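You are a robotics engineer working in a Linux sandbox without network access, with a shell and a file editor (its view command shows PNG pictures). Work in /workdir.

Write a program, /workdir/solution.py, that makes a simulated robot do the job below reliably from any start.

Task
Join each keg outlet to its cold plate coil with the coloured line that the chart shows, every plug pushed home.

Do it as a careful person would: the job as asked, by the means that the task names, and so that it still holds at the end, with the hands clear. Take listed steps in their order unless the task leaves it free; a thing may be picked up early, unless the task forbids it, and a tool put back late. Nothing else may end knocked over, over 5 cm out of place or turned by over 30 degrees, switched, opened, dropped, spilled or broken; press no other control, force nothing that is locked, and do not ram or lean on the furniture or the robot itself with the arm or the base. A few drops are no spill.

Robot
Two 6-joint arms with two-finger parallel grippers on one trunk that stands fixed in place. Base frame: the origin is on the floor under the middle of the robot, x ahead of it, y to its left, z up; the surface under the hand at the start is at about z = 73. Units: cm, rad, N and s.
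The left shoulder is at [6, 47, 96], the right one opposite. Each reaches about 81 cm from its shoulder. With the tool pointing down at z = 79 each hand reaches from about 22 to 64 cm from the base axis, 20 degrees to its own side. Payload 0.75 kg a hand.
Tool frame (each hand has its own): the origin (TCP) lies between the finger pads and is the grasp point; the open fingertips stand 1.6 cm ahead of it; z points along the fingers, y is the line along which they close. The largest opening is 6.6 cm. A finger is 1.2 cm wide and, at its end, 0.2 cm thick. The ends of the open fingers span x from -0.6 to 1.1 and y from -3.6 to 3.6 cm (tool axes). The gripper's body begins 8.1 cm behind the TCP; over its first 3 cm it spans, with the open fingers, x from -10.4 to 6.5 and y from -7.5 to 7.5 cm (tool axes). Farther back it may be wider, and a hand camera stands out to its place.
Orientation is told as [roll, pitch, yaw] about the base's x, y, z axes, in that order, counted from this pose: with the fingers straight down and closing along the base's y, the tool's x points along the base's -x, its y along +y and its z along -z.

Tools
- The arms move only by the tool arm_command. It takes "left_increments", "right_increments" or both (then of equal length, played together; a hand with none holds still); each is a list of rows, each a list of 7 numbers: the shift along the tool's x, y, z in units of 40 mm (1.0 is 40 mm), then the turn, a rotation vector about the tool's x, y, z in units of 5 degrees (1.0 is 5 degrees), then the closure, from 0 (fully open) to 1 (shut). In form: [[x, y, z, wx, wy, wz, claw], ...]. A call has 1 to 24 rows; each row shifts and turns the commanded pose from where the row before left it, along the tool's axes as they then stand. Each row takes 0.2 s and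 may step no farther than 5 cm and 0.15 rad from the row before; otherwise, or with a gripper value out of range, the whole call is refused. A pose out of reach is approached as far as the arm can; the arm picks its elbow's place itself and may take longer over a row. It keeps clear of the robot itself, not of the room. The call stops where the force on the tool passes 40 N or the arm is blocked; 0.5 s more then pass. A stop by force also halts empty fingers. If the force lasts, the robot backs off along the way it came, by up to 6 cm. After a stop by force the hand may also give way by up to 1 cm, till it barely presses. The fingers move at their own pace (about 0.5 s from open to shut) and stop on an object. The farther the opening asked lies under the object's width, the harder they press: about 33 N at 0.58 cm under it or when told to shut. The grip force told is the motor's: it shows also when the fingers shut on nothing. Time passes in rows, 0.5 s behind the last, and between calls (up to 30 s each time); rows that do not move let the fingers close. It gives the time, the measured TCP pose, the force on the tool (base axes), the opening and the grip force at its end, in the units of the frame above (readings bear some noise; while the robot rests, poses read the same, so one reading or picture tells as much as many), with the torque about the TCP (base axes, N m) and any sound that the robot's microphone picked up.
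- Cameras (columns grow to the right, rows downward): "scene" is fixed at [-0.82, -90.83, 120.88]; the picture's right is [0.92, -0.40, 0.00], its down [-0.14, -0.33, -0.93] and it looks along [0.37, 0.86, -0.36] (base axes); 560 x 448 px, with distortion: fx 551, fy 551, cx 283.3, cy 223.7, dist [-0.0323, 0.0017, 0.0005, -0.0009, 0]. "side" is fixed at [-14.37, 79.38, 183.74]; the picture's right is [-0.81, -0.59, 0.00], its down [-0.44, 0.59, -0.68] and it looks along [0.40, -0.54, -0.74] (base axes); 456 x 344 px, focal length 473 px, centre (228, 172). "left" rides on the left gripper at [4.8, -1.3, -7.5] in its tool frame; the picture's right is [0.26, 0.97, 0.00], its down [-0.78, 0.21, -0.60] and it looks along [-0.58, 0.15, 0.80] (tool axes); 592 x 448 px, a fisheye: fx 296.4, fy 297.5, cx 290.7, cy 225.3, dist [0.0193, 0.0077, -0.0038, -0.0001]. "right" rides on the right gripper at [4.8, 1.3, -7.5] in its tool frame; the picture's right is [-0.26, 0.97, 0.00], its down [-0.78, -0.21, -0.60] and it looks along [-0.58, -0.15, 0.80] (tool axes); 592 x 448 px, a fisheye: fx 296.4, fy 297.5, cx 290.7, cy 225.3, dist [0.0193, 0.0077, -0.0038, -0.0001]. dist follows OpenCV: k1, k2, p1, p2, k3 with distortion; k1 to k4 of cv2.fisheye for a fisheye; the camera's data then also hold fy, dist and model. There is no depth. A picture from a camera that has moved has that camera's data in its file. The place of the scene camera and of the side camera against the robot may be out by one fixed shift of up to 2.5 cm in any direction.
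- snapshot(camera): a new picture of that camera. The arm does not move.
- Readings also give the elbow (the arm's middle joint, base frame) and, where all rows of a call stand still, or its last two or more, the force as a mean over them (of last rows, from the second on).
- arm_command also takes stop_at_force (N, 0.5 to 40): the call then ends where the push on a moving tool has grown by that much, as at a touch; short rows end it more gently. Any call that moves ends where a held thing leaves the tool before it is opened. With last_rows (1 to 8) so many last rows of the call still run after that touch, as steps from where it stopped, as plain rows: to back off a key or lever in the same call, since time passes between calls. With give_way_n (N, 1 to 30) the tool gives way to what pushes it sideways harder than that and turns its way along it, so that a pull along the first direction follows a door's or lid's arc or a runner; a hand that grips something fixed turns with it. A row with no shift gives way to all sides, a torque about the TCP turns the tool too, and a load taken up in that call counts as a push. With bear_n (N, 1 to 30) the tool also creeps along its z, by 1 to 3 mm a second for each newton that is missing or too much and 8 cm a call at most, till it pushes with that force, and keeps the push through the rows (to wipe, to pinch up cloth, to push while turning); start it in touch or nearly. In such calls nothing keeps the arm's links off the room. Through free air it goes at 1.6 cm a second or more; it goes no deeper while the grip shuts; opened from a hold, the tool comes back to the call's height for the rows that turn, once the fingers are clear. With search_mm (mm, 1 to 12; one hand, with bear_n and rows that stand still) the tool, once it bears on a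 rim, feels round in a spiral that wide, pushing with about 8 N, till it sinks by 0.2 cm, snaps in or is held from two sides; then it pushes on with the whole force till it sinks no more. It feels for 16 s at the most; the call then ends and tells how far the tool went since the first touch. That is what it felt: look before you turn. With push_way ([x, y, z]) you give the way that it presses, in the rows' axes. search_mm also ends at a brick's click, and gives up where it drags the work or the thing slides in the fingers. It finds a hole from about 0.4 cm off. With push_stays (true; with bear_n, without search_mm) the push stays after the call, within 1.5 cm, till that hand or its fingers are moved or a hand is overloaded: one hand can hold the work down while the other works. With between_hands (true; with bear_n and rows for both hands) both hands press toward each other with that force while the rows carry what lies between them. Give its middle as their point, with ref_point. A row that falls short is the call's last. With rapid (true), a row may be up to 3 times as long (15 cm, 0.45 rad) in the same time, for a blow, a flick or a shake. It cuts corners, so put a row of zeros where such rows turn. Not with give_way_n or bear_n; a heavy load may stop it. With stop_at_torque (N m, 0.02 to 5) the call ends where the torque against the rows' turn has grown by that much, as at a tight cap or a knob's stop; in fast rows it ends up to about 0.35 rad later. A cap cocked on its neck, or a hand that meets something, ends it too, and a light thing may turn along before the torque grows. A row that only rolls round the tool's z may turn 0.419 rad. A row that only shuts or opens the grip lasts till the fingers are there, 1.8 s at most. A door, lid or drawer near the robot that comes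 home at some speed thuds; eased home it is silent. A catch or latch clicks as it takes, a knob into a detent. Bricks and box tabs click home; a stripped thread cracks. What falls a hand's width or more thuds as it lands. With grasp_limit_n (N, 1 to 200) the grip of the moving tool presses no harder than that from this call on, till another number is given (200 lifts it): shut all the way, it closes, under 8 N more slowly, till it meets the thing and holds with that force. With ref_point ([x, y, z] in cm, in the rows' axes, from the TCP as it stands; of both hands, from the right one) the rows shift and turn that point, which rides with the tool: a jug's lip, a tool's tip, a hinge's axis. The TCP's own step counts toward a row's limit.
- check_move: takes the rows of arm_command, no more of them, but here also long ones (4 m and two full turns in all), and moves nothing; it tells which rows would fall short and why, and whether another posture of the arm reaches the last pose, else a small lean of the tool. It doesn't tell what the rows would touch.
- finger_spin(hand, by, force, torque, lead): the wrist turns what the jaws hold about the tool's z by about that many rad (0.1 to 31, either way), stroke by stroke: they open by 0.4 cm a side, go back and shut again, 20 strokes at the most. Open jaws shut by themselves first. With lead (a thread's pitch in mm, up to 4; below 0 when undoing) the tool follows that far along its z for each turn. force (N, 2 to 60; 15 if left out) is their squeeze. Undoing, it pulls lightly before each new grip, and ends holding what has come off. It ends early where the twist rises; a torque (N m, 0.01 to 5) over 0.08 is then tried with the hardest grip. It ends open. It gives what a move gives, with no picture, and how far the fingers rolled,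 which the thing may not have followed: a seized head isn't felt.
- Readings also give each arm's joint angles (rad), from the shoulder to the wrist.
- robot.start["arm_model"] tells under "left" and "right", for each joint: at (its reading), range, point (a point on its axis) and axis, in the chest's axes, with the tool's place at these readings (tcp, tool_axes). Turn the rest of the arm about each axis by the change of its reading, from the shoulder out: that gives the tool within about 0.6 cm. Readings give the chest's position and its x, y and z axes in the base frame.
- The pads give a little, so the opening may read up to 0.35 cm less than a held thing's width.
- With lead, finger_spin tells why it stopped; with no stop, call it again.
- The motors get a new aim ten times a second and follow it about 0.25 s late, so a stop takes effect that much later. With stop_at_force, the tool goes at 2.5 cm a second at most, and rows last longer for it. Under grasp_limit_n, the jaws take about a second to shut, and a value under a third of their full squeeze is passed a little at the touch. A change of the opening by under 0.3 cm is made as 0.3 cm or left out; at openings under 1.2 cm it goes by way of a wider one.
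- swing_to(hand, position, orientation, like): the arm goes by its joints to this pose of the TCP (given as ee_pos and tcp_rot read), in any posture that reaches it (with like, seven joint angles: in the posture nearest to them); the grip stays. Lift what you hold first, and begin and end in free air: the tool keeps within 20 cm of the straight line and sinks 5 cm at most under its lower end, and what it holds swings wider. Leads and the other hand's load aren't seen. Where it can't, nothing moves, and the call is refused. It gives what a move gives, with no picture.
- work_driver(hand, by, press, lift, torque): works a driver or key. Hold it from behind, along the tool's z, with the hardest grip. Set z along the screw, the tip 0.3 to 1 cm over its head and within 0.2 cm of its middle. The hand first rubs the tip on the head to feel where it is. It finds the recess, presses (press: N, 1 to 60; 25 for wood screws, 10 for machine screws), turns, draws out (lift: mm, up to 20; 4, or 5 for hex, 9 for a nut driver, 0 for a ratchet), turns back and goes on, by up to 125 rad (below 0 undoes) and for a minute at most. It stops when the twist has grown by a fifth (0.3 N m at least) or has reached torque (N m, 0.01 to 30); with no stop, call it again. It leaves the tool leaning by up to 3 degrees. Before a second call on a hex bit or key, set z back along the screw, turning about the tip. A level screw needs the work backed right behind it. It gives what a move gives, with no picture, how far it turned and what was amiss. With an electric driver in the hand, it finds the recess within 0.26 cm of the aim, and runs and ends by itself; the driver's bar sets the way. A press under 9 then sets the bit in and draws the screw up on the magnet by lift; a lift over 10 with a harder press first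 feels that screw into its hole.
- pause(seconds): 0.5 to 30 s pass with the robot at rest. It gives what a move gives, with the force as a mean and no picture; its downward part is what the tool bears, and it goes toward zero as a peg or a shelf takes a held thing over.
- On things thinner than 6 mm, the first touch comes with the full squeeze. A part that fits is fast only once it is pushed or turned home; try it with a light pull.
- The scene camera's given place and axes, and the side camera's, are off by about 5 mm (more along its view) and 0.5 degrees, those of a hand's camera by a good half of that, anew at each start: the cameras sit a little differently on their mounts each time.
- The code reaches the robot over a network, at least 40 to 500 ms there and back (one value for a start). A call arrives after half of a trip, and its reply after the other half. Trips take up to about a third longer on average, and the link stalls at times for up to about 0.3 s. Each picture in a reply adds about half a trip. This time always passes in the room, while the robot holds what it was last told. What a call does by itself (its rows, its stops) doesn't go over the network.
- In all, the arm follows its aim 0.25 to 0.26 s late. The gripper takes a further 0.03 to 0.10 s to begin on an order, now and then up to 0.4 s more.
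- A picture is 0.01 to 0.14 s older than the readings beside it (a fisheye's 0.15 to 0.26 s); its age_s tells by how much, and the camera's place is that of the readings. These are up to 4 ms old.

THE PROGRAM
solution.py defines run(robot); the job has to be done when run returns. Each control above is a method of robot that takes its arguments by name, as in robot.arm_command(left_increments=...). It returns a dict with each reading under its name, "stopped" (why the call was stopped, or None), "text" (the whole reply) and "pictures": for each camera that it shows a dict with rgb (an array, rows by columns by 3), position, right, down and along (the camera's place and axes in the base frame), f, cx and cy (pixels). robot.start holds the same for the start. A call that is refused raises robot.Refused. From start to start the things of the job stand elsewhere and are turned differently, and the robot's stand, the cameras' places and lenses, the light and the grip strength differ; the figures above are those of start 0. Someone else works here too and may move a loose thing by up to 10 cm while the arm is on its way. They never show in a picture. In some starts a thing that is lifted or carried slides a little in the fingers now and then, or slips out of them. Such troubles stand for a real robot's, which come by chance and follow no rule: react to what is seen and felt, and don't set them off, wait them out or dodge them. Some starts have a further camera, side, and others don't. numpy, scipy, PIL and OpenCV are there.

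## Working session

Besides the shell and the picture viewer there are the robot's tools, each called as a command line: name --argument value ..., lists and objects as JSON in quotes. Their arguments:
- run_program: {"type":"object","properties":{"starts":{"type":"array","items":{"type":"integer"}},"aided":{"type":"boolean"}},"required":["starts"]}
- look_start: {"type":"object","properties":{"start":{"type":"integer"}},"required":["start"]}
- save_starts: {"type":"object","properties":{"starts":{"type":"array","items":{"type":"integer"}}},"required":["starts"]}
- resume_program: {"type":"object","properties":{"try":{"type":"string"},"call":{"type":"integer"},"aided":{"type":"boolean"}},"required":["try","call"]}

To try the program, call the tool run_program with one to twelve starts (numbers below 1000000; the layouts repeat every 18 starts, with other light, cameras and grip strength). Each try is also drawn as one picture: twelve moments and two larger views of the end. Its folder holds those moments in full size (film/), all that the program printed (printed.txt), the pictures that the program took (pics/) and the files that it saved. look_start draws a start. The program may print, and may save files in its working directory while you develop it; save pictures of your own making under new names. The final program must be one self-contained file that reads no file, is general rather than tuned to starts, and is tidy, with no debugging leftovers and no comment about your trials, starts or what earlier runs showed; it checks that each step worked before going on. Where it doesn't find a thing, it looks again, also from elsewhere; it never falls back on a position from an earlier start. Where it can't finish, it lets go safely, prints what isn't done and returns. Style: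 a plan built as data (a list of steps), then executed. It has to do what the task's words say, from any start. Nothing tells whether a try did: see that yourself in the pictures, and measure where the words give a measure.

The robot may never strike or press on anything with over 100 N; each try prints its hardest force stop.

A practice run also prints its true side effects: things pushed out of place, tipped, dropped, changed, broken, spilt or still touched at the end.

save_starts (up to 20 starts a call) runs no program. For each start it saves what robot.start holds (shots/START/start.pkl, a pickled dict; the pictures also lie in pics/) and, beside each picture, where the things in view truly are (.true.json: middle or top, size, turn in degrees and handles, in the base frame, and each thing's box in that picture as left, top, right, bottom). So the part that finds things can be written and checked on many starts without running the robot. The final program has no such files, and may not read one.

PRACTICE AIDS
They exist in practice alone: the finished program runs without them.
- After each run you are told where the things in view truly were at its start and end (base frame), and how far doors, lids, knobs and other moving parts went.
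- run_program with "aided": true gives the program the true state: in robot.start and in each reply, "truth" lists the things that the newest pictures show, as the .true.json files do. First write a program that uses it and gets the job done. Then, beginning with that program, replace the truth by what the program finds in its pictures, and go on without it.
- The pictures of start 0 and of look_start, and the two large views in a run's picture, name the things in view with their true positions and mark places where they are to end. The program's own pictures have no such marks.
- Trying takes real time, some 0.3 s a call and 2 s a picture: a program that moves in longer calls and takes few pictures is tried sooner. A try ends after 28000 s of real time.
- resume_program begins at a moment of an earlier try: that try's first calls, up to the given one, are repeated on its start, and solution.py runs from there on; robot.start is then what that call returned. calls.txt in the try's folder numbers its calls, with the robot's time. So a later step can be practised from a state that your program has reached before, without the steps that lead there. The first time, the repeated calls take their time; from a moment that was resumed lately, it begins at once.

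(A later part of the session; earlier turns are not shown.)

```bash
cd /workdir && cat src/c_chart.py src/d_grasp.py dev.py build.sh
```

```text
# ---------------------------------------------------------------- chart

PRINTED = {"green": (0.25, 0.65, 0.3), "orange": (0.98, 0.55, 0.2), "black": (0.22, 0.22, 0.24),
           "yellow": (0.98, 0.85, 0.25), "blue": (0.22, 0.42, 0.8)}
Row = namedtuple("Row", "colour keg coil")
Socket = namedtuple("Socket", "box number")


def chart_picture(view, box, table):
    """What stands behind a box, as an upright picture in which bare paper is 1 and the rest less."""
    slope = np.cos(0.35) * UP + np.sin(0.35) * box.inward
    centre = box.middle + 20 * box.inward + (table + 14 - box.middle[2]) * UP
    right, down = np.arange(-40, 40, 0.1), np.arange(-18, 18, 0.1)
    points = centre - right[None, :, None] * box.across - down[:, None, None] * slope
    seen = cv2.resize(view.shows(points[::4, ::4]).astype(np.uint8), points.shape[1::-1])
    picture = view.sample(view.rgb.astype(np.float32), points) * seen[..., None]
    paper = cv2.morphologyEx(blur(picture, 1), cv2.MORPH_CLOSE, np.ones((41, 21)))
    on_paper = paper.min(2) > 0.62 * np.percentile(paper.min(2), 98)
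    return np.where(on_paper[..., None], np.minimum(picture / (paper + 1), 1), np.nan)


def find_bars(picture):
    """The chart's five coloured bars from top to bottom, as (left end, right end, colour), or None."""
    ink = (picture.min(2) < 0.62).astype(np.uint8)
    count, labels = cv2.connectedComponents(cv2.morphologyEx(ink, cv2.MORPH_OPEN, np.ones((3, 41))))
    bars = []
    for label in range(1, count):
        ys, xs = np.nonzero(labels == label)
        if 60 < np.ptp(xs) < 260 and len(xs) < 22 * np.ptp(xs):
            line = np.polyfit(xs, ys, 1)
            bars.append((*(np.array([x, np.polyval(line, x)]) for x in (xs.min(), xs.max())), np.median(picture[ys, xs], 0)))
    for left, right, _ in bars:
        span = right[0] - left[0]
        column = sorted((b for b in bars if max(abs(b[0][0] - left[0]), abs(b[1][0] - right[0])) < 0.25 * span),
                        key=lambda b: b[0][1])
        gaps = np.diff([b[0][1] for b in column])
        if len(column) == len(COLOURS) and gaps.max() < 1.35 * gaps.min():
            return column
    return None


def cut_entry(picture, bar, down, start, end):
    """The text beside a bar, between two multiples of its length; None unless it shows whole."""
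    left, right, _ = bar
    along = np.linspace(start, end, int((end - start) * length(right - left)))
    heights = np.linspace(-0.65, 0.65, int(1.3 * length(down)))
    cell = read_pixels(picture.mean(2).astype(np.float32),
                       left + along[None, :, None] * (right - left) + heights[:, None, None] * down)
    count, labels, stats, _ = cv2.connectedComponentsWithStats((~(cell > 0.62)).astype(np.uint8))
    rim = set(labels[[0, -1]].ravel()) | set(labels[:, [0, -1]].ravel()) | set(labels[np.isnan(cell)])
    marks = [k for k in range(1, count) if k not in rim and stats[k, cv2.CC_STAT_HEIGHT] > 0.2 * len(cell)]
    if not marks:
        return None
    ys, xs = np.nonzero(np.isin(labels, marks))
    return np.nan_to_num(cell[ys.min():ys.max() + 1, xs.min():xs.max() + 1], nan=1.0)


def read_chart(view, box, table):
    """The chart's rows, each with its colour and the pictures of its two entries, or None."""
    picture = chart_picture(view, box, table)
    bars = find_bars(picture)
    if bars is None:
        return None
    down = (bars[-1][0] + bars[-1][1] - bars[0][0] - bars[0][1]) / 8
    _, colours = linear_sum_assignment([[length(bar[2] - PRINTED[c]) for c in COLOURS] for bar in bars])
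    rows = [Row(COLOURS[k], cut_entry(picture, bar, down, -1.0, -0.02), cut_entry(picture, bar, down, 1.02, 1.6))
            for k, bar in zip(colours, bars)]
    return None if any(row.keg is None or row.coil is None for row in rows) else rows


def label_likeness(entries, views, box):
    """How much each of the chart's entries looks like the label above each socket."""
    step, table = 0.07, np.zeros((5, 5))
    for number, socket in enumerate(box.sockets):
        face = box.face(socket + 2.7 * UP, 0.62 * box.pitch, 1.9, step)
        labels = [view.sample(view.brightness, face) for view in views
                  if view.shows(face[::6, ::6], 0.0).mean() > 0.9 and unit(socket - view.eye) @ box.inward > 0.6]
        labels = [label - blur(label, 14) for label in labels]
        for (k, entry), label in product(enumerate(entries), labels):
            scores = [0.0]
            for height, squeeze in product(np.geomspace(0.8, 2.6, 13) / step, np.arange(0.7, 1.35, 0.1)):
                size = round(height * squeeze * entry.shape[1] / entry.shape[0]), round(height)
                pattern = np.pad(cv2.resize(entry, size, interpolation=cv2.INTER_AREA), 4, constant_values=1)
                if all(np.less(pattern.shape, label.shape)):
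                    scores.append(cv2.matchTemplate(label, pattern, cv2.TM_CCOEFF_NORMED).max())
            table[k, number] += max(scores) / len(labels)
    return table


def assign(likeness):
    """The best socket for each entry, the mean likeness, and the lead over the next best way."""
    entries, numbers = linear_sum_assignment(likeness, maximize=True)
    own = likeness[entries, numbers]
    swapped = likeness[:, numbers] + likeness[:, numbers].T - own - own[:, None]
    return numbers, own.mean(), -swapped[~np.eye(5, dtype=bool)].max()


def wiring(rows, views, boxes):
    """For each colour its keg outlet and its coil, by the labels; None if they don't match clearly."""
    ways = []
    for order in (boxes, boxes[::-1]):
        matches = [assign(label_likeness([row[column] for row in rows], views, box))
                   for column, box in zip((1, 2), order)]
        ways.append((min(m[1] for m in matches), min(m[2] for m in matches), order, matches))
    likeness, lead, order, matches = max(ways, key=lambda way: way[0])
    if likeness < 0.6 or lead < 0.08:
        return None
    return {row.colour: [Socket(box, int(m[0][k])) for box, m in zip(order, matches)] for k, row in enumerate(rows)}


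# ---------------------------------------------------------------- grasps

LEAN = -18.0  # the hand leans back so that its fingers clear the box's top edge
GRIP_AT = -0.55  # the pads' middle, along the plug
GRIP_DEPTH = 0.7  # from the plug's axis to the fingertips
HOVER = 7.0

# A direct grasp suits the socket; any other serves only to lay the plug down in a better place.
Grasp = namedtuple("Grasp", "cost arm pose approach opening plug on_cord direct")


def hand_points(opening):
    """Points on the fingers, the gripper's body and the camera, in the tool's frame."""
    points = []
    for z in np.arange(FINGER[-1, 0], FINGER[0, 0], -0.6):
        front, back, *sides = finger_section(z)
        points += product(np.linspace(front, back, 4), np.outer((-1, 1), opening / 2 + np.array(sides)).ravel(), [z])
    points += product((-3.5, 0, 3), np.linspace(-1, 1, 7) * (opening / 2 + 4.2), (-8.1, -11, -14))
    points += product((-10.4, -7, 4.5, 6.5), (-3, 0, 3), (-7.5, -11))
    return np.array(points)


def grasp_pose(point, R, opening, table):
    """The pose with the pads round a point, the fingertips as deep as the table lets them go."""
    corners = np.array(list(product((-0.6, 0.6), np.array([-1, 1]) * (opening / 2 + 0.2), [FINGER[-1, 0]])))
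    return Pose(point - R[:, 2] * (point[2] + (corners @ R.T)[:, 2].min() - table) / R[2, 2], R)


def holding(point, R):
    """The pose that holds a plug by this point in free air."""
    return Pose(point - (FINGER[-1, 0] - GRIP_DEPTH) * R[:, 2], R)


def other_lines(view, colour, spots, valid=True):
    """Which spots of a fine grid show a line of another colour; thin fringes of colour don't count."""
    taken = valid & (sum(view.sample(view.masks[other], spots, 0) for other in COLOURS if other != colour) > 0.55)
    return cv2.morphologyEx(taken.astype(np.uint8), cv2.MORPH_OPEN, np.ones((3, 3))) > 0


def elbow_room(view, colour, point, axis, radius, table):
    """How much free table there is for the fingers to either side of a point on a line."""
    across = np.arange(-2.8, 2.81, 0.1)
    spots = point + np.arange(-1.2, 1.21, 0.1)[:, None, None] * axis + across[:, None] * unit(np.cross(axis, UP))
    spots[..., 2] = table + 0.45
    beside = np.abs((spots - point) @ unit(np.cross(axis, point - view.eye))) > radius + 0.05
    taken = other_lines(view, colour, spots, beside & view.shows(spots))
    return float(np.min(np.abs(across[taken.any(0)]), initial=2.8)) - radius


def cord_spots(view, colour, table, boxes):
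    """Points along the middle of a cord as it lies on the table, each with its direction."""
    spots = grid(np.arange(18, 60, 0.15), np.arange(-56, 56, 0.15), table + CORD_RADIUS)
    plan = view.sample(table_masks(view, boxes)[colour], spots, 0)
    ridge = blur(plan, 1.5) - 2 * blur(plan, 9)
    found = []
    for i, j in peaks(ridge, 3, 0.15):
        if any(length(spots[i, j] - point) < 1.5 for point, _ in found) or min(i, j) < 10:
            continue
        cells = np.argwhere(plan[i - 10:i + 11, j - 10:j + 11] > 0.5)
        if len(cells) > 40:
            spread, ways = np.linalg.eigh(np.cov(cells.T))
            middle = spots[i, j] + 0.15 * np.r_[(cells.mean(0) - 10) @ ways[:, 0] * ways[:, 0], 0]
            if spread[0] < 4 and spread[1] > 25:
                found.append((middle, np.r_[ways[:, 1], 0]))
    return [spot for spot in found if in_sight(view, spot[0], boxes)]


def free_space(views, table, boxes, colour):
    """A map of the table: a function that tells how far points lie from the other lines."""
    corner, step = np.array([18.0, -54.0]), 0.12
    spots = grid(corner[0] + step * np.arange(340), corner[1] + step * np.arange(900), table + CORD_RADIUS)
    seen, taken = np.zeros(spots.shape[:2], bool), np.zeros(spots.shape[:2], bool)
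    for view in views:
        shown = cv2.resize(in_sight(view, spots[::5, ::5], boxes).astype(np.uint8), spots.shape[1::-1]) > 0
        seen |= shown
        taken |= other_lines(view, colour, spots, shown)
    room = step * cv2.distanceTransform((~taken).astype(np.uint8), cv2.DIST_L2, 3) * np.where(seen, 1, 0.3)
    return lambda points: read_pixels(room.astype(np.float32), ((points[..., :2] - corner) / step)[..., ::-1], 0)




# ======== development harness
import pickle, time, traceback, builtins
np.set_printoptions(precision=2, suppress=True, linewidth=200)
_run = run
class Spy:
    def __init__(s, robot):
        s.robot = robot; s.start = robot.start; s.Refused = robot.Refused; s.n = 0; s.last = robot.start; s.views = []; s.truth = {}; s.ctx = []
    def arm_command(s, **k):
        r = s.robot.arm_command(**k); s.n += 1; s.last = r
        h = 'left' if 'left_increments' in k else 'right'
        ex = [l[:150] for l in r['text'].split('\n') if not l.startswith(('left_', 'right_', 'chest', 'time_s', 'left joints', 'right joints', 'stops so far'))]
        near = [(t['name'].split()[0], t['centre'], t['tilt']) for t in r.get('truth', []) if 'plug' in t['name'] and length(np.array(t['centre']) - r[h + '_ee_pos']) < 3.5]
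        log('   ', s.n, r['time_s'], s.ctx[-1:], h[0], r[h + '_ee_pos'], 'F', np.array(r.get(h + '_mean force', r[h + '_contact_force'])).round(1), 'w', r[h + '_grip_width'], near, ex or '')
        return r
    def check_move(s, **k):
        r = s.robot.check_move(**k); s.n += 1; log('   ', s.n, 'check', r['text'][:110]); return r
    def snapshot(s, camera):
        r = s.robot.snapshot(camera=camera); s.n += 1; s.snap = r; return r
def log(*a):
    with open('log.txt', 'a') as f: builtins.print(*a, file=f)
def print(*a):
    log('!!', SPY.n, *a); builtins.print(SPY.n, *a)
def brief(x):
    if isinstance(x, Step): return f'<{x.colour} {"L" if x.mouth[1] > 0 else "R"}{x.socket.number}>'
    if isinstance(x, Arm): return x.hand
    if isinstance(x, Plug): return f'{x.colour}{x.centre} ax{x.axis} {x.score:.2f}'
    if isinstance(x, Grasp): return f'G(cost {x.cost:.1f} {x.arm.hand} {x.pose.p} z{x.pose.R[:, 2]} open {x.opening:.1f} cord {x.on_cord} direct {x.direct} {brief(x.plug)})'
    if isinstance(x, Pose): return f'P{x.p}'
    if isinstance(x, (tuple, list)): return '(' + ', '.join(brief(v) for v in x) + ')'
    if isinstance(x, float): return f'{x:.2f}'
    if isinstance(x, View): return f'view{x.n}'
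    return str(x)[:80]
def traced(owner, name):
    f = owner[name] if isinstance(owner, dict) else getattr(owner, name)
    def g(*a, **k):
        SPY.ctx.append(name)
        try: r = f(*a, **k)
        finally: SPY.ctx.pop()
        log('>', SPY.n, name, brief([v for v in a if isinstance(v, (Step, View))]), '->', brief(r)); return r
    if isinstance(owner, dict): owner[name] = g
    else: setattr(owner, name, g)
SKIP = False
if SKIP:
    _push = Job.push_home
    def push(job, step, arm, held, idle, feel):
        global PUSHES
        keep = PUSHES
        if 'reseat' not in SPY.ctx: PUSHES = [(9, 0)]
        try: return _push(job, step, arm, held, idle, feel)
        finally: PUSHES = keep
    Job.push_home = push
for _n in ('choose', 'aim_grasp', 'pick', 'touch_down', 'lay_down', 'sight', 'line_up', 'enter', 'push_home', 'recover', 'let_go', 'ease', 'resting_place', 'loose_plugs', 'inspect', 'reseat', 'check_seat'):
    if hasattr(Job, _n): traced(Job, _n)
for _n in ('find_held', 'calibrate', 'find_seated', 'assign'): traced(globals(), _n)
_look = Arm.look
def look(arm):
    v = _look(arm); v.n = SPY.n
    SPY.views.append(dict(n=SPY.n, h=arm.hand, ctx=list(SPY.ctx), reading=tuple(arm.reading), angles=arm.angles, width=arm.width, offsets=arm.offsets, mount_error=arm.mount_error,
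        pic={k: (cv2.imencode('.png', x, [cv2.IMWRITE_PNG_COMPRESSION, 1])[1] if k == 'rgb' else x) for k, x in SPY.snap['pictures'][arm.hand].items()}, truth=SPY.snap.get('truth')))
    return v
Arm.look = look
_init = Job.__init__
def init(job, robot):
    _init(job, robot); SPY.job = job
Job.__init__ = init
def run(robot):
    global SPY
    SPY = Spy(robot); t0 = time.process_time()
    try: _run(SPY)
    except Exception: builtins.print(traceback.format_exc()[-900:]); log(traceback.format_exc())
    finally:
        j = SPY.job
        log('boxes', [(b.middle, b.yaw, b.pitch) for b in j.boxes], j.table, [np.degrees(a.offsets) for a in j.arms], [a.mount_error for a in j.arms])
        builtins.print('done', sum(s.done for s in j.plan), 'tries', [s.tries for s in j.plan], 'cpu', round(time.process_time() - t0))
        pickle.dump(dict(start={k: v for k, v in robot.start.items() if k != 'pictures'}, views=SPY.views, boxes=[(b.middle, b.yaw, b.pitch) for b in j.boxes], table=j.table), open('views.pkl', 'wb'))
#!/bin/sh
cd /workdir
if [ "$1" = final ]; then cat src/[a-e]_*.py > solution.py; else cat src/[a-e]_*.py dev.py > solution.py; fi
python -m py_compile solution.py && wc -l solution.py
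```

```bash
cd /workdir && sed -n 1,290p src/e_job.py
```

```text
# ---------------------------------------------------------------- the job

TRAVEL_HEIGHT = 13.0  # of the tool above the table
TRIES_PER_PLUG = 9
HOME_WITHIN = 0.22
PUSHES = [(10, 0), (14, 0), (17, 0), (19, 0), (18, 3), (22, 0), (20, 5)]  # ahead, and round about

# Places to look from: the tool's x, its y and its height above the table, then yaw and pitch.
# They are written for the left hand and mirrored for the right one.
ASIDE = (30, 33, 33, 0, -12)
TABLE_VIEWS = [(28, 6, 27, -20, -2), (35, 24, 27, 30, -16)]
MORE_TABLE_VIEWS = [(38, 21, 30, 90, 0), (40, 8, 24, 0, -5), (44, 4, 24, 60, -10), (42, 36, 26, 60, -10), (29, 22, 24, 90, 0)]
OTHER_BOX_VIEW = (38, 6, 27, -35, -40)
BOX_VIEWS = [(36, 14, 24, 0, -35), (33, 20, 22, 0, -42), (33, 8, 26, 0, -40), (39, 24, 22, 0, -42)]
CHART_VIEWS = [(43, 21, 39, 0, -43), (42, 16, 39, 0, -39), (44, 30, 37, 0, -41), (36, 24, 39, 0, -47)]


@dataclass(eq=False)
class Step:
    """Put an end of this line home in this socket."""
    colour: str
    socket: Socket
    name: str
    placed: bool = False  # its pin is in the socket
    done: bool = False  # and it is home
    troubles: list = field(default_factory=list)
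    tries: int = 0
    surprise: float = 0.0  # how much worse its grasp has looked from close by than from afar

    @property
    def mouth(self):
        return self.socket.box.sockets[self.socket.number]


class Job:
    def __init__(self, robot):
        self.sounds = []
        self.arms = [Arm(robot, hand, self.sounds) for hand in SIDE]
        self.table = TABLE_Z
        self.boxes = []
        self.plan = []
        self.views = []

    def heard(self, sound):
        return any(sound in line for line in self.sounds)

    def forget(self, sound):
        self.sounds[:] = [line for line in self.sounds if sound not in line]

    # ---- looking round

    def outlook(self, arm, place):
        x, y, height, yaw, pitch = place
        return Pose(np.array([x, y * arm.side, self.table + height]), attitude(yaw * arm.side, pitch))

    def travel(self, arm, goal, **options):
        """Go to a pose by a way that stays above the boxes and the lines."""
        here, height = arm.pose, self.table + TRAVEL_HEIGHT
        way = [shifted(end, (height - end.p[2]) * UP) for end in (here, goal) if end.p[2] < height - 1]
        if not arm.move(*[pose for pose in way if arm.posture(pose) is not None], goal, rest=2, **options):
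            raise Trouble(f"the {arm.hand} arm was held up on its way")

    def look_from(self, arm, pose):
        arm.opening = FULL_OPENING
        self.travel(arm, pose)
        return arm.look()

    def park(self, arm):
        self.travel(arm, self.outlook(arm, ASIDE))

    def overview(self, arms):
        return [self.look_from(arm, self.outlook(arm, place)) for arm in arms for place in TABLE_VIEWS]

    def facing(self, arm, box):
        """A close place from which a hand's camera sees all of a box's sockets and labels."""
        return Pose(box.middle - 10.5 * box.inward + 11.5 * UP, attitude(box.yaw, -40, -8 * arm.side))

    def find_box(self, arm):
        """Find the row of sockets on an arm's side; gives the box and the view that shows it."""
        for place in BOX_VIEWS:
            view = self.look_from(arm, self.outlook(arm, place))
            rows = find_rows(view, Box(np.array([place[0] + 17.0, place[1] * arm.side, self.table + 4]), 0.0, 5.0))
            rows = [row for row in rows if row[2, 1] * arm.side > 0]
            if rows:
                row = max(rows, key=lambda row: row[2, 1] * arm.side)
                return Box(row.mean(0), 0.0, length(row[0] - row[-1]) / 4), view
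        raise Trouble(f"no row of sockets was found on the {arm.hand}")

    def survey(self):
        """Find the boxes and calibrate the arms on them and on the plugs; gives views of the boxes' faces."""
        for arm in self.arms:
            self.park(arm)
        for _ in range(3):
            self.boxes, self.views, upright = [], [], []
            for arm in self.arms:
                arm.offsets, arm.mount_error = np.zeros(6), np.zeros(6)
                box, view = self.find_box(arm)
                self.boxes.append(box)
                upright += [view, self.look_from(arm, self.facing(arm, box)), self.look_from(arm, self.outlook(arm, OTHER_BOX_VIEW))]
                self.views += self.overview([arm]) + [self.look_from(arm, self.outlook(arm, MORE_TABLE_VIEWS[0]))]
            plugs = plug_sightings(self.views + upright, TABLE_Z, self.boxes)
            calibrate(self.arms, self.boxes, row_sightings(upright, self.boxes), plugs)
            rings = ring_sightings(self.views + upright, self.boxes)
            self.table, miss = calibrate(self.arms, self.boxes, rings, plugs)
            if miss < 0.7 and len(rings) >= 20:
                return upright
        raise Trouble("the pictures of the boxes do not agree")

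    def read_wiring(self, label_views):
        for place, (arm, box) in product(CHART_VIEWS, zip(self.arms, self.boxes)):
            rows = read_chart(self.look_from(arm, self.outlook(arm, place)), box, self.table)
            self.park(arm)
            found = rows and wiring(rows, label_views, self.boxes)
            if found:
                return found
        raise Trouble("the chart could not be read")

    def make_plan(self):
        """Two steps for each line. The lines nearest the boxes come first, as the others will cover them."""
        ends = self.read_wiring(self.survey())
        plugs = self.loose_plugs(self.views)

        def distance(colour):
            own = [min(box.distance(p.centre * [1, 0, 1] + box.middle * LEFT) for box in self.boxes)
                   for p in plugs if p.colour == colour]
            return np.mean(own) + min(own) if own else 30.0

        self.plan = [Step(colour, socket, f"the {colour} line in {kind} {socket.number + 1} from the left")
                     for colour in sorted(ends, key=distance) for socket, kind in zip(ends[colour], ("keg outlet", "coil"))]

    def loose_plugs(self, views):
        """The plugs that lie on the table, each from its best view."""
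        left = {colour: 2 - sum(s.placed for s in self.plan if s.colour == colour) for colour in COLOURS}
        seen = [p for view in views for p in find_plugs(view, self.table, self.boxes, [c for c in left if left[c]])]
        plugs = []
        for plug in sorted(seen, key=lambda p: length(p.centre - p.view.eye) / 100 - p.score):
            if left[plug.colour] and not any(same(plug, p, 5) for p in plugs) and not self.is_seated(plug):
                left[plug.colour] -= 1
                plugs.append(plug)
        return plugs

    def is_seated(self, plug):
        """Whether a find is only a plug in its socket, seen against the table."""
        sight = unit(plug.centre - plug.view.eye)
        return any(length(np.cross(s.mouth - back * s.socket.box.inward - plug.view.eye, sight)) < 1.8
                   for s in self.plan if s.placed and s.colour == plug.colour for back in (1.5, 4.0))

    def other_end(self, step):
        return next(s for s in self.plan if s.colour == step.colour and s is not step)

    def plug_for(self, step, plugs):
        """The loose end that is meant for a step's socket, or None."""
        other = self.other_end(step)
        own = sorted((p for p in plugs if p.colour == step.colour), key=lambda p: (other.mouth - step.mouth) @ p.centre)
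        if len(own) == 1 and not other.placed and length(own[0].centre - other.mouth) < length(own[0].centre - step.mouth):
            return None
        return own[0] if own else None

    # ---- choosing a grasp

    def plugging_roll(self, arm, step):
        """The least roll toward its own side with which an arm can push a plug home there, or None."""
        box = step.socket.box
        for roll in -arm.side * np.arange(0, 36, 5):
            if arm.reaches(holding(step.mouth - box.inward, attitude(box.yaw, LEAN, roll)), elbow=0.95):
                return roll
        return None

    def plugger(self, step):
        own = self.arms[self.boxes.index(step.socket.box)]
        return min(self.arms, key=lambda arm: (self.plugging_roll(arm, step) is None, arm is not own))

    def clearance(self, pose, approach, opening):
        """How near the hand comes to a box or a seated plug on its way down to a pose."""
        points = np.concatenate([pose.p + lift * approach + hand_points(opening) @ pose.R.T for lift in (0, 2.5, 5)])
        gaps = [box.distance(points).min() for box in self.boxes]
        for step in (s for s in self.plan if s.placed):
            seated = step.mouth - np.arange(0, 5.1, 0.7)[:, None] * step.socket.box.inward
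            gaps.append(length(points[:, None] - seated).min() - PLUG_RADIUS)
        return min(gaps)

    def targets(self, step, plug, views):
        """What could be gripped to get at a plug: (cost, point, heading, radius, view)."""
        if plug is not None:
            yield 0.0, plug.at(GRIP_AT), plug.axis, PLUG_RADIUS, plug.view
        seated = [s.mouth for s in self.plan if s.colour == step.colour and s.placed]
        for view in views if plug is None else [plug.view]:
            for point, axis in cord_spots(view, step.colour, self.table, self.boxes):
                if plug is None:
                    far = length(point - seated[0]) if seated else 25 + point[1] * np.sign(step.mouth[1])
                    yield 16 - 0.1 * far, point, axis, CORD_RADIUS, view
                elif 3.8 < length(point - plug.centre) < 16 and (point - plug.centre) @ plug.axis < -2:
                    yield 3 + 0.25 * length(point - plug.centre), point, axis * np.sign(axis @ plug.axis), CORD_RADIUS, view

    def best_grasp(self, step, plug, views, arms):
        """The least awkward way to take hold of a step's plug, or None."""
        pluggers = [arm for arm in arms if self.plugging_roll(arm, step) is not None]
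        options = []
        for cost, point, axis, radius, view in self.targets(step, plug, views):
            room = elbow_room(view, step.colour, point, axis, radius, self.table)
            gap = 0.7 if room > 1.3 else 0.4
            cost += np.interp(room, (0.0, 0.5, 0.9, 1.4), (12, 8, 1.2, 0)) + 2.5 * step.troubles.count(radius)
            for arm, flip, pitch, roll in product(arms, (0, 180), (LEAN, LEAN + 5, 0), (0, -10, 10, -20, 20, -28, 28)):
                direct = radius == PLUG_RADIUS and arm in pluggers and not flip and pitch < 0 and abs(roll) <= 10
                if radius == PLUG_RADIUS or (abs(roll) <= 10 and pitch != LEAN + 5):
                    awkward = 3 * (not direct) + abs(roll) / 14 + flip / 360 + abs(pitch - LEAN * direct) / 30
                    awkward += max(0.0, -point[1] * arm.side) / 20
                    yaw = (bearing(axis) + flip + 180) % 360 - 180
                    pose = Pose(point, attitude(yaw, pitch, roll))
                    awkward += 2.5 * max(0.0, BODY_MARGIN - wrist_of(pose)[0])
                    options.append((cost + awkward, arm, point, (yaw, pitch, roll), 2 * (radius + gap), radius, direct))
        for cost, arm, point, angles, opening, radius, direct in sorted(options, key=lambda o: o[0])[:400]:
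            pose = grasp_pose(point, attitude(*angles), opening, self.table)
            approach = attitude(angles[0], 0, angles[2]) @ -UP
            if (self.clearance(pose, approach, opening) > 0.45 and arm.reaches(pose)
                    and arm.reaches(shifted(pose, HOVER * approach)) and arm.clears_body(pose)):
                return Grasp(cost, arm, pose, approach, opening, plug, radius == CORD_RADIUS, direct)
        return None

    def choose(self, steps):
        """The step to work on now and its grasp: the plan's order, unless a plug is in another's way."""
        self.views = self.overview(self.arms)
        plugs = self.loose_plugs(self.views)
        for place, arm in product(MORE_TABLE_VIEWS, self.arms):
            if self.plug_for(steps[0], plugs) is not None:
                break
            self.views.append(self.look_from(arm, self.outlook(arm, place)))
            self.park(arm)
            plugs = self.loose_plugs(self.views)
        colours = list(dict.fromkeys(step.colour for step in steps))
        best = (np.inf, steps[0], None)
        for step in steps:
            rank, plug, other = colours.index(step.colour), self.plug_for(step, plugs), self.plug_for(self.other_end(step), plugs)
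            delay = step.surprise + (10 + rank if rank else 0)
            if other is not None and not self.other_end(step).placed:
                delay += 0.3 * max(0.0, length(other.centre - step.mouth) - 44)
            if delay < best[0] and (plug is not None or step is steps[0]):
                grasp = self.best_grasp(step, plug, self.views, self.arms)
                if grasp and grasp.cost + delay < best[0]:
                    best = (grasp.cost + delay, step, grasp)
        return best[1:]

    # ---- picking up and laying down

    def aim_grasp(self, step, grasp):
        """Hover over a grasp and settle it from close by, following the plug if it has been moved."""
        arm = grasp.arm
        for _ in range(4):
            arm.opening = 4.5
            self.travel(arm, shifted(grasp.pose, HOVER * grasp.approach))
            view = arm.look()
            plug = grasp.plug
            if plug is not None:
                seen = [p for p in find_plugs(view, self.table, self.boxes, [step.colour])
                        if same(p, plug, 14) and not self.is_seated(p)]
                if not seen and not grasp.on_cord:
                    raise Trouble("the plug is not where it was seen")
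                plug = seen[0] if seen else Plug(plug.colour, plug.centre, plug.axis, plug.score, view)
            former, grasp = grasp, self.best_grasp(step, plug, [view], [arm])
            if grasp is None or grasp.cost > former.cost + step.surprise + 6:
                step.surprise += 6
                raise Trouble("there is no room for the fingers")
            if length(grasp.pose.p - former.pose.p) < 2.5 and length(turn_vector(grasp.pose.R @ former.pose.R.T)) < 0.4:
                return grasp
        raise Trouble("the plug does not stay in one place")

    def touch_down(self, arm, pose, approach):
        """Lower the fingertips till they meet the table; gives how far above the pose they stopped."""
        for height in (2.6, 1.8, 1.0):
            arm.move(shifted(pose, height * approach), stride=1.0, stop_at_force=20)
        for _ in range(2):
            arm.move(shifted(pose, -0.5 * approach), stride=0.3, stop_at_force=5)
            height = (arm.pose.p - pose.p) @ approach
            if height < 0.35:
                break
        return height

    def holds(self, arm, on_cord=False):
        return 0.25 < arm.width < 0.9 if on_cord else 1.2 < arm.width < 1.75

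    def pick(self, grasp):
        """Take hold and lift; gives the plug's place in the tool's frame, if it was seen."""
        arm = grasp.arm
        arm.opening = grasp.opening
        if self.touch_down(arm, grasp.pose, grasp.approach) > 0.8:
            raise Trouble("something lies under the fingers")
        arm.grip(0.0)
        if not self.holds(arm, grasp.on_cord):
            raise Trouble(f"the fingers closed to {arm.width:.1f} cm")
        tool = arm.pose
```

```bash
cd /workdir && sed -n 290,560p src/e_job.py
```

```text
        tool = arm.pose
        arm.move(shifted(grasp.pose, 4 * grasp.approach), stride=1.5)
        if not self.holds(arm, grasp.on_cord):
            raise Trouble("it slipped from the fingers")
        if grasp.plug is not None:
            centre, axis = (grasp.plug.centre - tool.p) @ tool.R, grasp.plug.axis @ tool.R
            return Plug(grasp.plug.colour, centre * [1, 0, 1], unit(axis * [1, 0, 1]))
        return None

    def resting_place(self, step, arm, pose, centre, heading):
        """Where a hand, now at this pose with a plug at centre, should put it down for a direct grasp."""
        room = free_space(self.views, self.table, self.boxes, step.colour)
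        other = self.other_end(step)
        side = np.sign(step.mouth[1] - other.mouth[1])
        options = []
        for x, y, yaw in product(np.arange(27, 46, 2.0), np.arange(-44, 45, 2.0), side * np.array([90, 60, 30, 0])):
            spot = np.array([x, y, centre[2]])
            if other.placed and length(spot - other.mouth) > 46:
                continue
            free = room((spot + np.arange(-4, 3.1, 1)[:, None] * level(yaw))[None]).min()
            swing = (yaw - heading + 180) % 360 - 180
            cost = 2 * max(0.0, 4 - free) + abs(length(spot - centre) - 9) / 6 + abs(swing) / 50
            options.append((cost + max(0.0, 14 - y * side) / 4, spot, yaw, turn(np.radians(swing) * UP)))
        takers = [a for a in self.arms if self.plugging_roll(a, step) is not None]
        for _, spot, yaw, swing in sorted(options, key=lambda o: o[0]):
            goal = Pose(spot + swing @ (pose.p - centre), swing @ pose.R)
            regrasp = holding(spot, attitude(yaw, LEAN))
            if (min(wrist_of(goal)[0], wrist_of(regrasp)[0] - 2) > BODY_MARGIN
                    and self.clearance(goal, UP, 3.0) > 1.5 and self.clearance(regrasp, UP, 3.0) > 2.5 and arm.reaches(goal)
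                    and any(a.reaches(regrasp, elbow=0.7) for a in takers) and arm.clears_body(goal)):
                return goal
        raise Trouble("there is no free place for the plug")

    def lay_down(self, step, grasp):
        """Carry what a grasp has taken to a free place and let it go there."""
        arm, plug = grasp.arm, grasp.plug
        centre = grasp.pose.p if plug is None else plug.centre
        heading = bearing(-grasp.pose.R[:, 0] if plug is None else plug.axis)
        goal = self.resting_place(step, arm, grasp.pose, centre, heading)
        arm.move(shifted(grasp.pose, 6 * grasp.approach), shifted(goal, 6 * UP), shifted(goal, 2 * UP), stride=2.0)
        arm.move(shifted(goal, 0.3 * UP), stride=0.5, stop_at_force=8)
        self.let_go(arm)

    def let_go(self, arm):
        """Open the fingers a little and draw them back the way they point."""
        arm.grip(max(arm.width, 1.6) + 1.2)
        here = arm.pose
        back = unit(UP - here.R[:, 2])
        arm.move(shifted(here, 2.5 * back), stride=1.0)
        arm.move(shifted(here, HOVER * back), rest=2)

    # ---- plugging in

    def lined_up(self, step, held, roll, mouth, gap):
        """The pose that puts the held plug on a socket's axis, its tip this far from the mouth."""
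        box = step.socket.box
        R = attitude(box.yaw, np.degrees(np.arctan2(-held.axis[2], -held.axis[0])), roll)
        return Pose(mouth - gap * box.inward - R @ held.at(PLUG_TIP), R)

    def sight(self, step, arm, held):
        """From one picture: how the plug now sits in the fingers, and where the socket's mouth is."""
        view, box = arm.look(), step.socket.box
        tool = view.tool
        plug, agreement = find_held(view, Plug(held.colour, tool.p + tool.R @ held.centre, tool.R @ held.axis))
        if not self.holds(arm) or agreement < 0.35:
            raise Trouble("the plug is no longer in the fingers")
        held = Plug(held.colour, (plug.centre - tool.p) @ tool.R, plug.axis @ tool.R)
        return held, find_mouth(view, box, step.mouth)

    def line_up(self, step, arm, held):
        """Carry the plug to its socket and bring its tip to the mouth; gives the plug and the mouth."""
        roll, mouth = self.plugging_roll(arm, step), step.mouth
        before = self.lined_up(step, held, roll, mouth, 5.5)
        self.travel(arm, shifted(before, 0.5 * UP))
        for gap in (3.6, 1.9):
            arm.move(self.lined_up(step, held, roll, mouth, gap), stride=1.0, rest=2)
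            held, ring = self.sight(step, arm, held)
            mouth = mouth if ring is None else ring
            lean = np.degrees(np.arctan2(-held.axis[2], -held.axis[0]))
            if not LEAN - 22 < lean < LEAN + 11:
                raise Trouble("the plug has tipped in the fingers")
        for gap in (1.0, 0.4):
            arm.move(self.lined_up(step, held, roll, mouth, gap), stride=0.5, rest=2)
        return held, mouth, roll

    def tip(self, arm, held):
        tool = arm.pose
        return tool.p + tool.R @ held.at(PLUG_TIP)

    def depth(self, step, arm, held, mouth):
        return (self.tip(arm, held) - mouth) @ step.socket.box.inward

    def enter(self, step, arm, held, mouth, roll):
        """Creep forward till the plug bears on something."""
        idle = arm.force
        for _ in range(12):
            arm.move(self.lined_up(step, held, roll, mouth, -self.depth(step, arm, held, mouth) - 0.3), stride=0.3, rest=2)
            if (idle - arm.force) @ step.socket.box.inward > 6 or self.heard("snap"):
                break

    def push_home(self, step, arm, held, idle, feel):
        """Push till the plug snaps home, with no load to the side, which would jam the pin.

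        With feel, the hand first feels round for the way in, bearing with that force."""
        box = step.socket.box
        if feel and not self.heard("snap"):
            self.ease(arm, held)
            arm.play([arm.reading], rest=24, bear_n=feel, search_mm=5, push_way=[float(v) for v in box.inward @ arm.pose.R])
            arm.play([arm.reading], rest=3)
        for push, wiggle in PUSHES:
            lacking = push * box.inward - (idle - arm.force)
            circle = [wiggle * (np.cos(a) * box.across + np.sin(a) * UP) for a in np.linspace(0, 2 * np.pi, 9) if wiggle]
            forces = [0.9 * lacking, *np.diff([0 * UP, *circle, 0 * UP], axis=0)]
            if self.heard("snap") or not arm.press(forces, self.tip(arm, held)):
                break
        if self.heard("snap") and not arm.stopped:
            arm.press([0.7 * (15 * box.inward - (idle - arm.force))], self.tip(arm, held))
        self.ease(arm, held)
        return self.heard("snap")

    def ease(self, arm, held):
        """Take the load off the arm, so that it does not jump when the fingers open."""
        for _ in range(4):
            if length(arm.force) < 3:
                break
            arm.press([0.9 * arm.force], self.tip(arm, held))

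    def plug_in(self, step, arm, held):
        """Bring the pin into its socket and push; a plug that sticks is left there for a new grip."""
        for _ in range(3):
            held, mouth, roll = self.line_up(step, arm, held)
            self.forget("snap")
            idle = arm.force
            self.enter(step, arm, held, mouth, roll)
            on_rim = self.depth(step, arm, held, mouth) < 0.5
            step.done = self.push_home(step, arm, held, idle, feel=10 * on_rim)
            step.placed = step.done or self.depth(step, arm, held, mouth) > 0.85
            if step.placed:
                return self.let_go(arm)
            arm.play([arm.reading], rest=2)
            for gap in (0.0, 1.0, 3.0):
                arm.move(self.lined_up(step, held, roll, mouth, gap), stride=0.5)
        raise Trouble("the pin did not go into the socket")

    # ---- checking

    def seat_pose(self, step, arm, gap):
        """The pose that holds a plug which stands this far short of home."""
        box = step.socket.box
        point = step.mouth - (PLUG_PARTS[1, 2] - GRIP_AT + gap) * box.inward
        return holding(point, attitude(box.yaw, LEAN, self.plugging_roll(arm, step)))

    def check_seat(self, step, arm):
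        """How far a plug stands short of home: infinite if the socket is empty, None if it can't be seen."""
        box, arm.opening = step.socket.box, 5.0
        for back, aside in ((0, 0), (3, 1.5), (1.5, -1.5)):
            self.travel(arm, shifted(self.seat_pose(step, arm, back), HOVER * UP + aside * box.across))
            view = arm.look()
            gap = find_seated(view, step.colour, box, step.mouth)
            if gap is not None:
                return gap
            if find_mouth(view, box, step.mouth) is not None:
                return np.inf
        return None

    def reseat(self, step, arm, gap, feel):
        """Grip a plug where it stands in its socket and push it on; True if it snaps home."""
        pose, inward = self.seat_pose(step, arm, gap), step.socket.box.inward
        arm.opening = 2.9
        self.travel(arm, shifted(pose, -4 * pose.R[:, 2]))
        for height in (2.0, 0.8, -0.3):
            arm.move(shifted(pose, -height * pose.R[:, 2]), stride=0.5, rest=2, stop_at_force=8)
        arm.grip(0.0)
        self.forget("snap")
        if self.holds(arm):
            tool, centre = arm.pose, step.mouth - (PLUG_PARTS[1, 2] + gap) * inward
            self.push_home(step, arm, Plug(step.colour, (centre - tool.p) @ tool.R, inward @ tool.R), 0 * UP, feel)
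        self.let_go(arm)
        return self.heard("snap")

    def inspect(self, step, arm):
        """Look at a placed plug. Push it on if it is not home; take its step up again if it has come out."""
        for feel in (0, 13, 0, 17, None):
            gap = self.check_seat(step, arm)
            if gap == np.inf:
                step.placed = step.done = False
                return
            if gap is not None:
                step.done = gap < HOME_WITHIN and (step.done or feel != 0)
            if step.done or feel is None:
                return
            step.done = self.reseat(step, arm, 0.5 if gap is None else gap, feel)

    def inspect_all(self):
        self.forget("pop")
        for arm in self.arms:
            for step in sorted((s for s in self.plan if s.placed and self.plugger(s) is arm), key=lambda s: s.mouth[1]):
                self.inspect(step, arm)
            self.park(arm)

    # ---- running the plan

    def recover(self, arm):
        """After a trouble: put down what the hand holds, and lift the hand clear."""
        if arm.opening == 0 and arm.width > 0.2:
            here = arm.pose
            low = grasp_pose(here.p, here.R, 3.0, self.table)
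            for back in np.arange(0, 14, 2.0):
                goal = Pose(np.r_[here.p[:2], low.p[2] + 0.4] - back * AHEAD, here.R)
                if self.clearance(goal, UP, 3.0) > 5 or here.p[2] < goal.p[2] + 1:
                    break
            if arm.posture(goal) is not None:
                arm.move(Pose(np.r_[goal.p[:2], here.p[2]], goal.R), stride=1.5)
                arm.move(goal, stride=0.5, stop_at_force=8)
        if arm.opening == 0 or arm.pose.p[2] < self.table + HOVER:
            self.let_go(arm)

    def work(self, step, grasp):
        for arm in self.arms:
            if arm is not grasp.arm:
                self.park(arm)
        grasp = self.aim_grasp(step, grasp)
        try:
            held = self.pick(grasp)
        except Trouble:
            step.troubles.append(CORD_RADIUS if grasp.on_cord else PLUG_RADIUS)
            raise
        if grasp.direct:
            self.plug_in(step, grasp.arm, held)
            self.inspect(step, grasp.arm)
        else:
            self.lay_down(step, grasp)

    def open_steps(self):
        return [step for step in self.plan if not step.placed and step.tries < TRIES_PER_PLUG]

    def execute(self):
        """Work through the plan. All plugs are looked at again at the end, and when one is heard to pop."""
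        while self.open_steps():
            step, grasp = self.choose(self.open_steps())
            step.tries += 1
            if grasp is None:
                self.plan.sort(key=lambda s: s.colour == step.colour)
            else:
                try:
                    self.work(step, grasp)
                except Trouble as trouble:
                    print(f"Trouble with {step.name}: {trouble}.")
                    self.recover(grasp.arm)
                self.travel(grasp.arm, self.outlook(grasp.arm, TABLE_VIEWS[-1]))
            if self.heard("pop") or not self.open_steps():
                self.inspect_all()


def run(robot):
    job = Job(robot)
    try:
        job.make_plan()
        job.execute()
    except (Trouble, robot.Refused) as trouble:
        print(f"The work stops here: {trouble}.")
    for arm, action in product(job.arms, (job.recover, job.park)):
        try:
            action(arm)
        except (Trouble, robot.Refused) as trouble:
            print(f"The {arm.hand} hand may not be clear: {trouble}.")
    undone = [step.name for step in job.plan if not step.done] if job.plan else ["all of the lines"]
    print("Not done: " + "; ".join(undone) + "." if undone else "All ten plugs are home.")
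```

```bash
cd /workdir && cat lg.py ins.py sh.py mk.py replay.py t15.py; ls runs; python ins.py '018_*'; tail -n 2 runs/018_start3/log.txt runs/018_start5/log.txt | cut -c1-400; cat runs/018_start5/printed.txt
```

```text
import sys,re
run,a,b=sys.argv[1],int(sys.argv[2]),int(sys.argv[3]); only=sys.argv[4] if len(sys.argv)>4 else None
for l in open(f'/workdir/runs/{run}/log.txt'):
    m=re.match(r'\s*(?:>|!!)?\s*(\d+)',l)
    if m and a<=int(m.group(1))<=b and (not only or re.search(only,l)) and "['choose']" not in l:
        l=re.sub(r'\s+',' ',l).replace("['","").replace("']","").replace("'","").replace(', ',',').replace('[ ','[').replace(' ]',']')
        print(l.strip()[:210])
import sys,re,glob
for run in sorted(sum((glob.glob(f'/workdir/runs/{a}') for a in sys.argv[1:]),[])):
    print(run.split('/')[-1]); seq=[]; hd=''
    for l in open(run+'/log.txt'):
        m=re.match(r'> (\d+) line_up \(<(\w+) \w+>\) -> \(\w+\[(.*?)\] ax\[(.*?)\].*, (-?\d+)\)',l)
        if m: c=m.group(3).split(); hd=f'{m.group(1):>4} {m.group(2)[:3]} x{float(c[0]):.1f} z{float(c[2]):.1f} r{m.group(5)}'; seq=[]
        if re.match(r"\s+\d+ \S+ \['reseat'\]",l): hd=l.split()[0]+' reseat'; seq=[]
        m=re.match(r"\s+\d+ \S+ \['(enter|push_home|feel|push)'\] (\w) \[.*?\] F \[(.*?)\] w \S+ \[\('\w+', \[(.*?)\], (\d+)\)",l)
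        if m:
            F=[float(x) for x in m.group(3).split()]; x=float(m.group(4).split(',')[0])
            t=('e' if m.group(1)=='enter' else '')+f'{round((x-50)*10)}'+('' if m.group(1)=='enter' else f'/{-F[0]:.0f}')+('S' if 'first touch' in l else '')+('B' if 'blocked' in l else '')+('*' if 'snap' in l else '')
            if m.group(1)=='enter' and seq and seq[-1][0]=='e' and '*' not in seq[-1]: seq[-1]=t
            elif not any('*' in s for s in seq): seq.append(t)
            arm=m.group(2)
        m=re.match(r'> \d+ push_home .*-> (\w+)',l)
        if m: print(' ',hd,arm,' '.join(seq),'' if m.group(1)=='True' else 'FAIL')
from replay import *
ns=[int(a) for a in sys.argv[2].split(',')]
sheet(sys.argv[1],ns,cols=int(sys.argv[3]) if len(sys.argv)>3 else 2,scale=float(sys.argv[4]) if len(sys.argv)>4 else 1.0,gain=1.25)
from replay import *
ims=[]; cache={}
for a in sys.argv[1:]:
    run,n=a.split(':'); run=glob.glob(f'/workdir/runs/{run[:3]}_start{run[3:]}')[0].split('/')[-1]
    if run not in cache: cache[run]=load2(run)
    arms,V,boxes,table=cache[run]; v=[v for v in V if v.n==int(n)][0]
    im=np.clip(v.rgb*1.2,0,255).astype(np.uint8)
    for p in find_plugs(v,table,boxes):
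        for q in v.project(plug_outline(v.eye,p.centre,p.axis)[0]): cv2.circle(im,tuple(np.round(q).astype(int)),0,(255,0,255),-1)
        print(a,p.colour,p.centre,round(p.score,2))
    ims.append(np.vstack([im[::-1,::-1][130:],maskimg(v)[::-1,::-1][130:]]))
while len(ims)>3 and len(ims)%3: ims.append(0*ims[0])
save('a.png',np.vstack([np.hstack(ims[i:i+3]) for i in range(0,len(ims),3)]))
import pickle,sys,time,glob
from mont import mont
import numpy as np
np.set_printoptions(precision=2, suppress=True, linewidth=170)
exec(''.join(open(f).read() for f in sorted(glob.glob('/workdir/src/[a-d]_*.py'))))
def load(run):
    D=pickle.load(open(f'/workdir/runs/{run}/log.pkl','rb'))
    class R: start=D['start']
    arms={h:Arm(R,h,[]) for h in SIDE}; V=[]
    for L in D['log']:
        a=arms[L['h']]; a.note(L['r']); v=View(a,L['pic']); v.tag=L['tag']; v.truth=L['truth']; V.append(v)
    return arms,V
def true_plug(v,p):
    return min((np.array(t['centre']) for t in v.truth if t['name']==p.colour+' line plug'),key=lambda t:length(t-p.centre),default=np.zeros(3))
def load2(run):
    D=pickle.load(open(f'/workdir/runs/{run}/views.pkl','rb'))
    class R: start=D['start']
    arms={h:Arm(R,h,[]) for h in SIDE}; V=[]
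    last={}
    for L in D['views']: last[L['h']]=L
    for h,L in last.items(): arms[h].offsets=L['offsets']; arms[h].mount_error=L['mount_error']
    for L in D['views']:
        a=arms[L['h']]; a.reading=Pose(*L['reading']); a.angles=L['angles']; a.width=L['width']
        pic=dict(L['pic']); pic['rgb']=cv2.imdecode(pic['rgb'],1)
        v=View(a,pic); v.n=L['n']; v.ctx=L['ctx']; v.truth=L['truth']; V.append(v)
    return arms,V,[Box(*b) for b in D['boxes']],D['table']
def save(name,img): cv2.imwrite('/workdir/v/'+name,np.clip(np.nan_to_num(img),0,255).astype(np.uint8)[...,::-1] if img.ndim==3 else np.clip(np.nan_to_num(img),0,255).astype(np.uint8))
def sheet(run,ns,cols=2,scale=1.0,name='a.png',gain=1.0):
    D=pickle.load(open(f'/workdir/runs/{run}/views.pkl','rb')); W={L['n']:L for L in D['views']}; ims=[]
    for n in ns:
        n=min(W,key=lambda k:abs(k-n)); im=cv2.imdecode(W[n]['pic']['rgb'],1)[::-1,::-1].copy()
        im=cv2.resize(np.clip(im*float(gain),0,255).astype(np.uint8),None,fx=scale,fy=scale,interpolation=cv2.INTER_AREA)
        cv2.putText(im,f"{n} {W[n]['h'][0]} {W[n]['ctx'][-1:]}",(5,16),0,0.5,(255,255,0),1); ims.append(im)
    while len(ims)%cols: ims.append(0*ims[0])
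    save(name,np.vstack([np.hstack(ims[i:i+cols]) for i in range(0,len(ims),cols)]))
def true_plugs(v,boxes):
    """true plugs mapped to the calibrated frame"""
    mid=(boxes[0].middle+boxes[1].middle)/2
    d=boxes[0].middle-boxes[1].middle; R=turn((np.arctan2(d[1],d[0])-np.pi/2)*UP)
    T=np.array([53.46,5*np.sign(mid[1]),77.5]); out=[]
    for t in v.truth:
        if t['name'].endswith('line plug'):
            c=t['name'].split()[0]; ctr=np.array(t['centre'])
            L=[u for u in v.truth if u['name']==c+' beer line']
            if not L: continue
            e=min(np.array(L[0]['corners']),key=lambda e:length(e-ctr))
            out.append(Plug(c,R@(ctr-T)+mid,R@unit(ctr-e),length(ctr-e)))
    return out
def maskimg(v):
    C=dict(green=(0,200,0),orange=(255,128,0),black=(0,0,0),yellow=(255,255,0),blue=(0,0,255),grey=(255,255,255))
    im=np.full(v.rgb.shape,128.)
    for k,c in C.items(): im[v.masks[k]>0.5]=c
    return im
from replay import *
for run in sys.argv[1:]:
    arms,V,boxes,table=load2(run); out=[]
    for v in V:
        if v.ctx[-1:]==['check_seat']:
            box,m=min(((b,s) for b in boxes for s in b.sockets),key=lambda s:abs(s[1][1]-v.tool.p[1]))
            t=min(true_plugs(v,boxes),key=lambda t:length(t.centre-m+1.1*AHEAD))
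            tx=min((u['centre'] for u in v.truth if u['name']==t.colour+' line plug'),key=lambda c:length(c-t.centre))[0]
            g=find_seated(v,t.colour,box,m); out.append((v.n,t.colour[:3],round(52.4-tx,1),None if g is None else round(g,2),np.array(find_seated.info)))
    G=np.array([o[3]-o[2] for o in out if o[3] is not None]); I=np.array([o[4] for o in out])
    print(run,len(out),len(G),G.mean().round(2),G.std().round(2),G.min().round(2),G.max().round(2),I.min(0),[o for o in out if o[3] is None or abs(o[3]-o[2])>0.16 or o[2]>0.15])
002_start0
003_start0
004_start0
004_start3
004_start7
005_start0
006_start0
006_start4
007_start4
008_start0
009_start0
010_start0
011_start0
012_start0
013_start1
013_start15
013_start5
013_start7
013_start9
014_start0
015_start0
016_start0
017_start0
017_start3
017_start7
018_start3
018_start5
018_start3
    65 blu x-0.5 z1.2 r-20 l e18 19/12 FAIL
  88 reseat l 19/13 20/16 20/16 23/14B* 
  106 reseat l 24/12S 24/20 24/12 24/14 24/19 24/19 24/-1B FAIL
  124 reseat l 24/15 24/18 24/20 24/20 24/1B FAIL
   160 blu x-0.5 z1.2 r0 r e18 19/10 FAIL
  182 reseat r 19/10 19/12 19/14 20/16 24/15* 
   221 bla x-0.3 z1.2 r0 l e14 18/7 FAIL
  240 reseat l 19/12 19/12 20/17 24/14* 
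   301 bla x-0.5 z1.2 r0 r e18 19/10 FAIL
  322 reseat r 19/11 19/12 19/15 20/18 24/14* 
   363 gre x-0.4 z1.4 r0 r e18 19/12 FAIL
  383 reseat r 19/10 19/15 20/15 22/14 24/16* 
   435 gre x-0.3 z1.2 r0 l e13 18/9S 18/1 18/10 FAIL
  456 reseat l 18/11 19/13 20/15 22/14 24/16* 
   495 yel x-0.5 z1.1 r0 r e18 18/13 FAIL
  516 reseat r 18/10 19/12 20/15 23/16* 
   555 yel x-0.4 z1.2 r-5 l e13 18/10S 18/-1 18/11 FAIL
  579 reseat l 19/11 19/15 20/18 20/18 24/13* 
   621 ora x-0.2 z1.0 r0 r e18 18/12 FAIL
  642 reseat r 18/10 18/12 19/15 19/18 24/14* 
   684 ora x-0.3 z1.0 r0 l e9 19/10S 19/-0 19/10 FAIL
  702 reseat l 19/11 19/14 20/16 22/14 24/18* 
018_start5
    53 blu x-0.5 z1.1 r0 r e14 17/4 FAIL
  71 reseat r 17/10 17/12 18/16 19/17 24/10* 
   110 gre x-0.5 z0.9 r0 r e17 18/13 FAIL
  129 reseat r 17/8 19/12 20/17 23/16* 
   166 gre x-0.5 z1.1 r0 l e14 16/4 FAIL
   186 gre x-0.5 z1.1 r0 l e9 19/7S 19/1 19/11 FAIL
  208 reseat l 18/10 19/12 19/16 20/17 24/14* 
   249 yel x-0.4 z1.1 r-10 l e13 17/10 FAIL
  267 reseat l 17/11 17/15 20/16 20/17 24/12* 
   309 yel x-0.6 z1.1 r0 r e14 17/7 FAIL
  327 reseat r 18/8 18/12 19/17 20/17 24/15* 
   389 bla x-0.5 z1.1 r0 l e14 17/10 FAIL
  407 reseat l 18/9 18/12 19/15 20/19 24/17* 
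   628 bla x-0.5 z1.1 r0 r e18 19/12 FAIL
  648 reseat r 19/11 19/14 20/14 23/13* 
   688 ora x-0.4 z1.3 r0 l e13 17/6 FAIL
  707 reseat l 17/8 17/13 18/15 18/17 24/15* 
   776 ora x-0.3 z1.0 r0 r e13 17/6 FAIL
  794 reseat r 18/15 18/14 18/14 18/18 20/18 20/20 20/19 24/-0B* 
==> runs/018_start3/log.txt <==
!! 740 All ten plugs are home.
boxes [(array([52.71, 10.5 , 77.65]), np.float64(1.0969434860935232), np.float64(4.994385414745762)), (array([ 53.25, -18.45,  77.66]), np.float64(1.1160635699276273), np.float64(4.988657376735762))] 73.09161005941564 [array([-0.96, -0.55,  0.6 , -0.03,  3.79, -2.04]), array([ 1.56, -0.05, -0.07, -0.9 , -1.1 ,  0.22])] [array([ 0.06,  0.3 ,  0.33,  0.  ,  0.  , -0.  ]), array([-0.28, -0.28,  0.62,

==> runs/018_start5/log.txt <==
!! 850 Not done: the blue line in keg outlet 5 from the left; the black line in keg outlet 3 from the left.
boxes [(array([52.94,  9.01, 77.14]), np.float64(-0.7185794965881902), np.float64(4.996051968366896)), (array([ 52.59, -19.92,  77.13]), np.float64(-0.7340685539043833), np.float64(4.978338195905536))] 72.77404939856717 [array([-0.1 , -0.  ,  0.45,  2.35, -0.49,  1.49]), array([-0.24,  0.04,  0.92, -0.2 ,  1.18, -0.71])] [array([-0.19, -0.25,  0.12,  0.01,  0.  ,  0.  ]), array([ 0.64,  0.  , -0.3
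453 Trouble with the blue line in keg outlet 5 from the left: the plug has tipped in the fingers.
470 Trouble with the blue line in keg outlet 5 from the left: the plug is not where it was seen.
482 Trouble with the blue line in keg outlet 5 from the left: the plug is not where it was seen.
494 Trouble with the blue line in keg outlet 5 from the left: the plug is not where it was seen.
506 Trouble with the blue line in keg outlet 5 from the left: the plug is not where it was seen.
518 Trouble with the blue line in keg outlet 5 from the left: the plug is not where it was seen.
530 Trouble with the blue line in keg outlet 5 from the left: the plug is not where it was seen.
542 Trouble with the blue line in keg outlet 5 from the left: the plug is not where it was seen.
554 Trouble with the blue line in keg outlet 5 from the left: the plug is not where it was seen.
576 Trouble with the black line in coil 4 from the left: the plug does not stay in one place.
848 The work stops here: [44.  4. 97.] is out of the left arm's reach.
850 Not done: the blue line in keg outlet 5 from the left; the black line in keg outlet 3 from the left.
done 8 tries [9, 1, 2, 3, 1, 1, 1, 1, 1, 2] cpu 64
```

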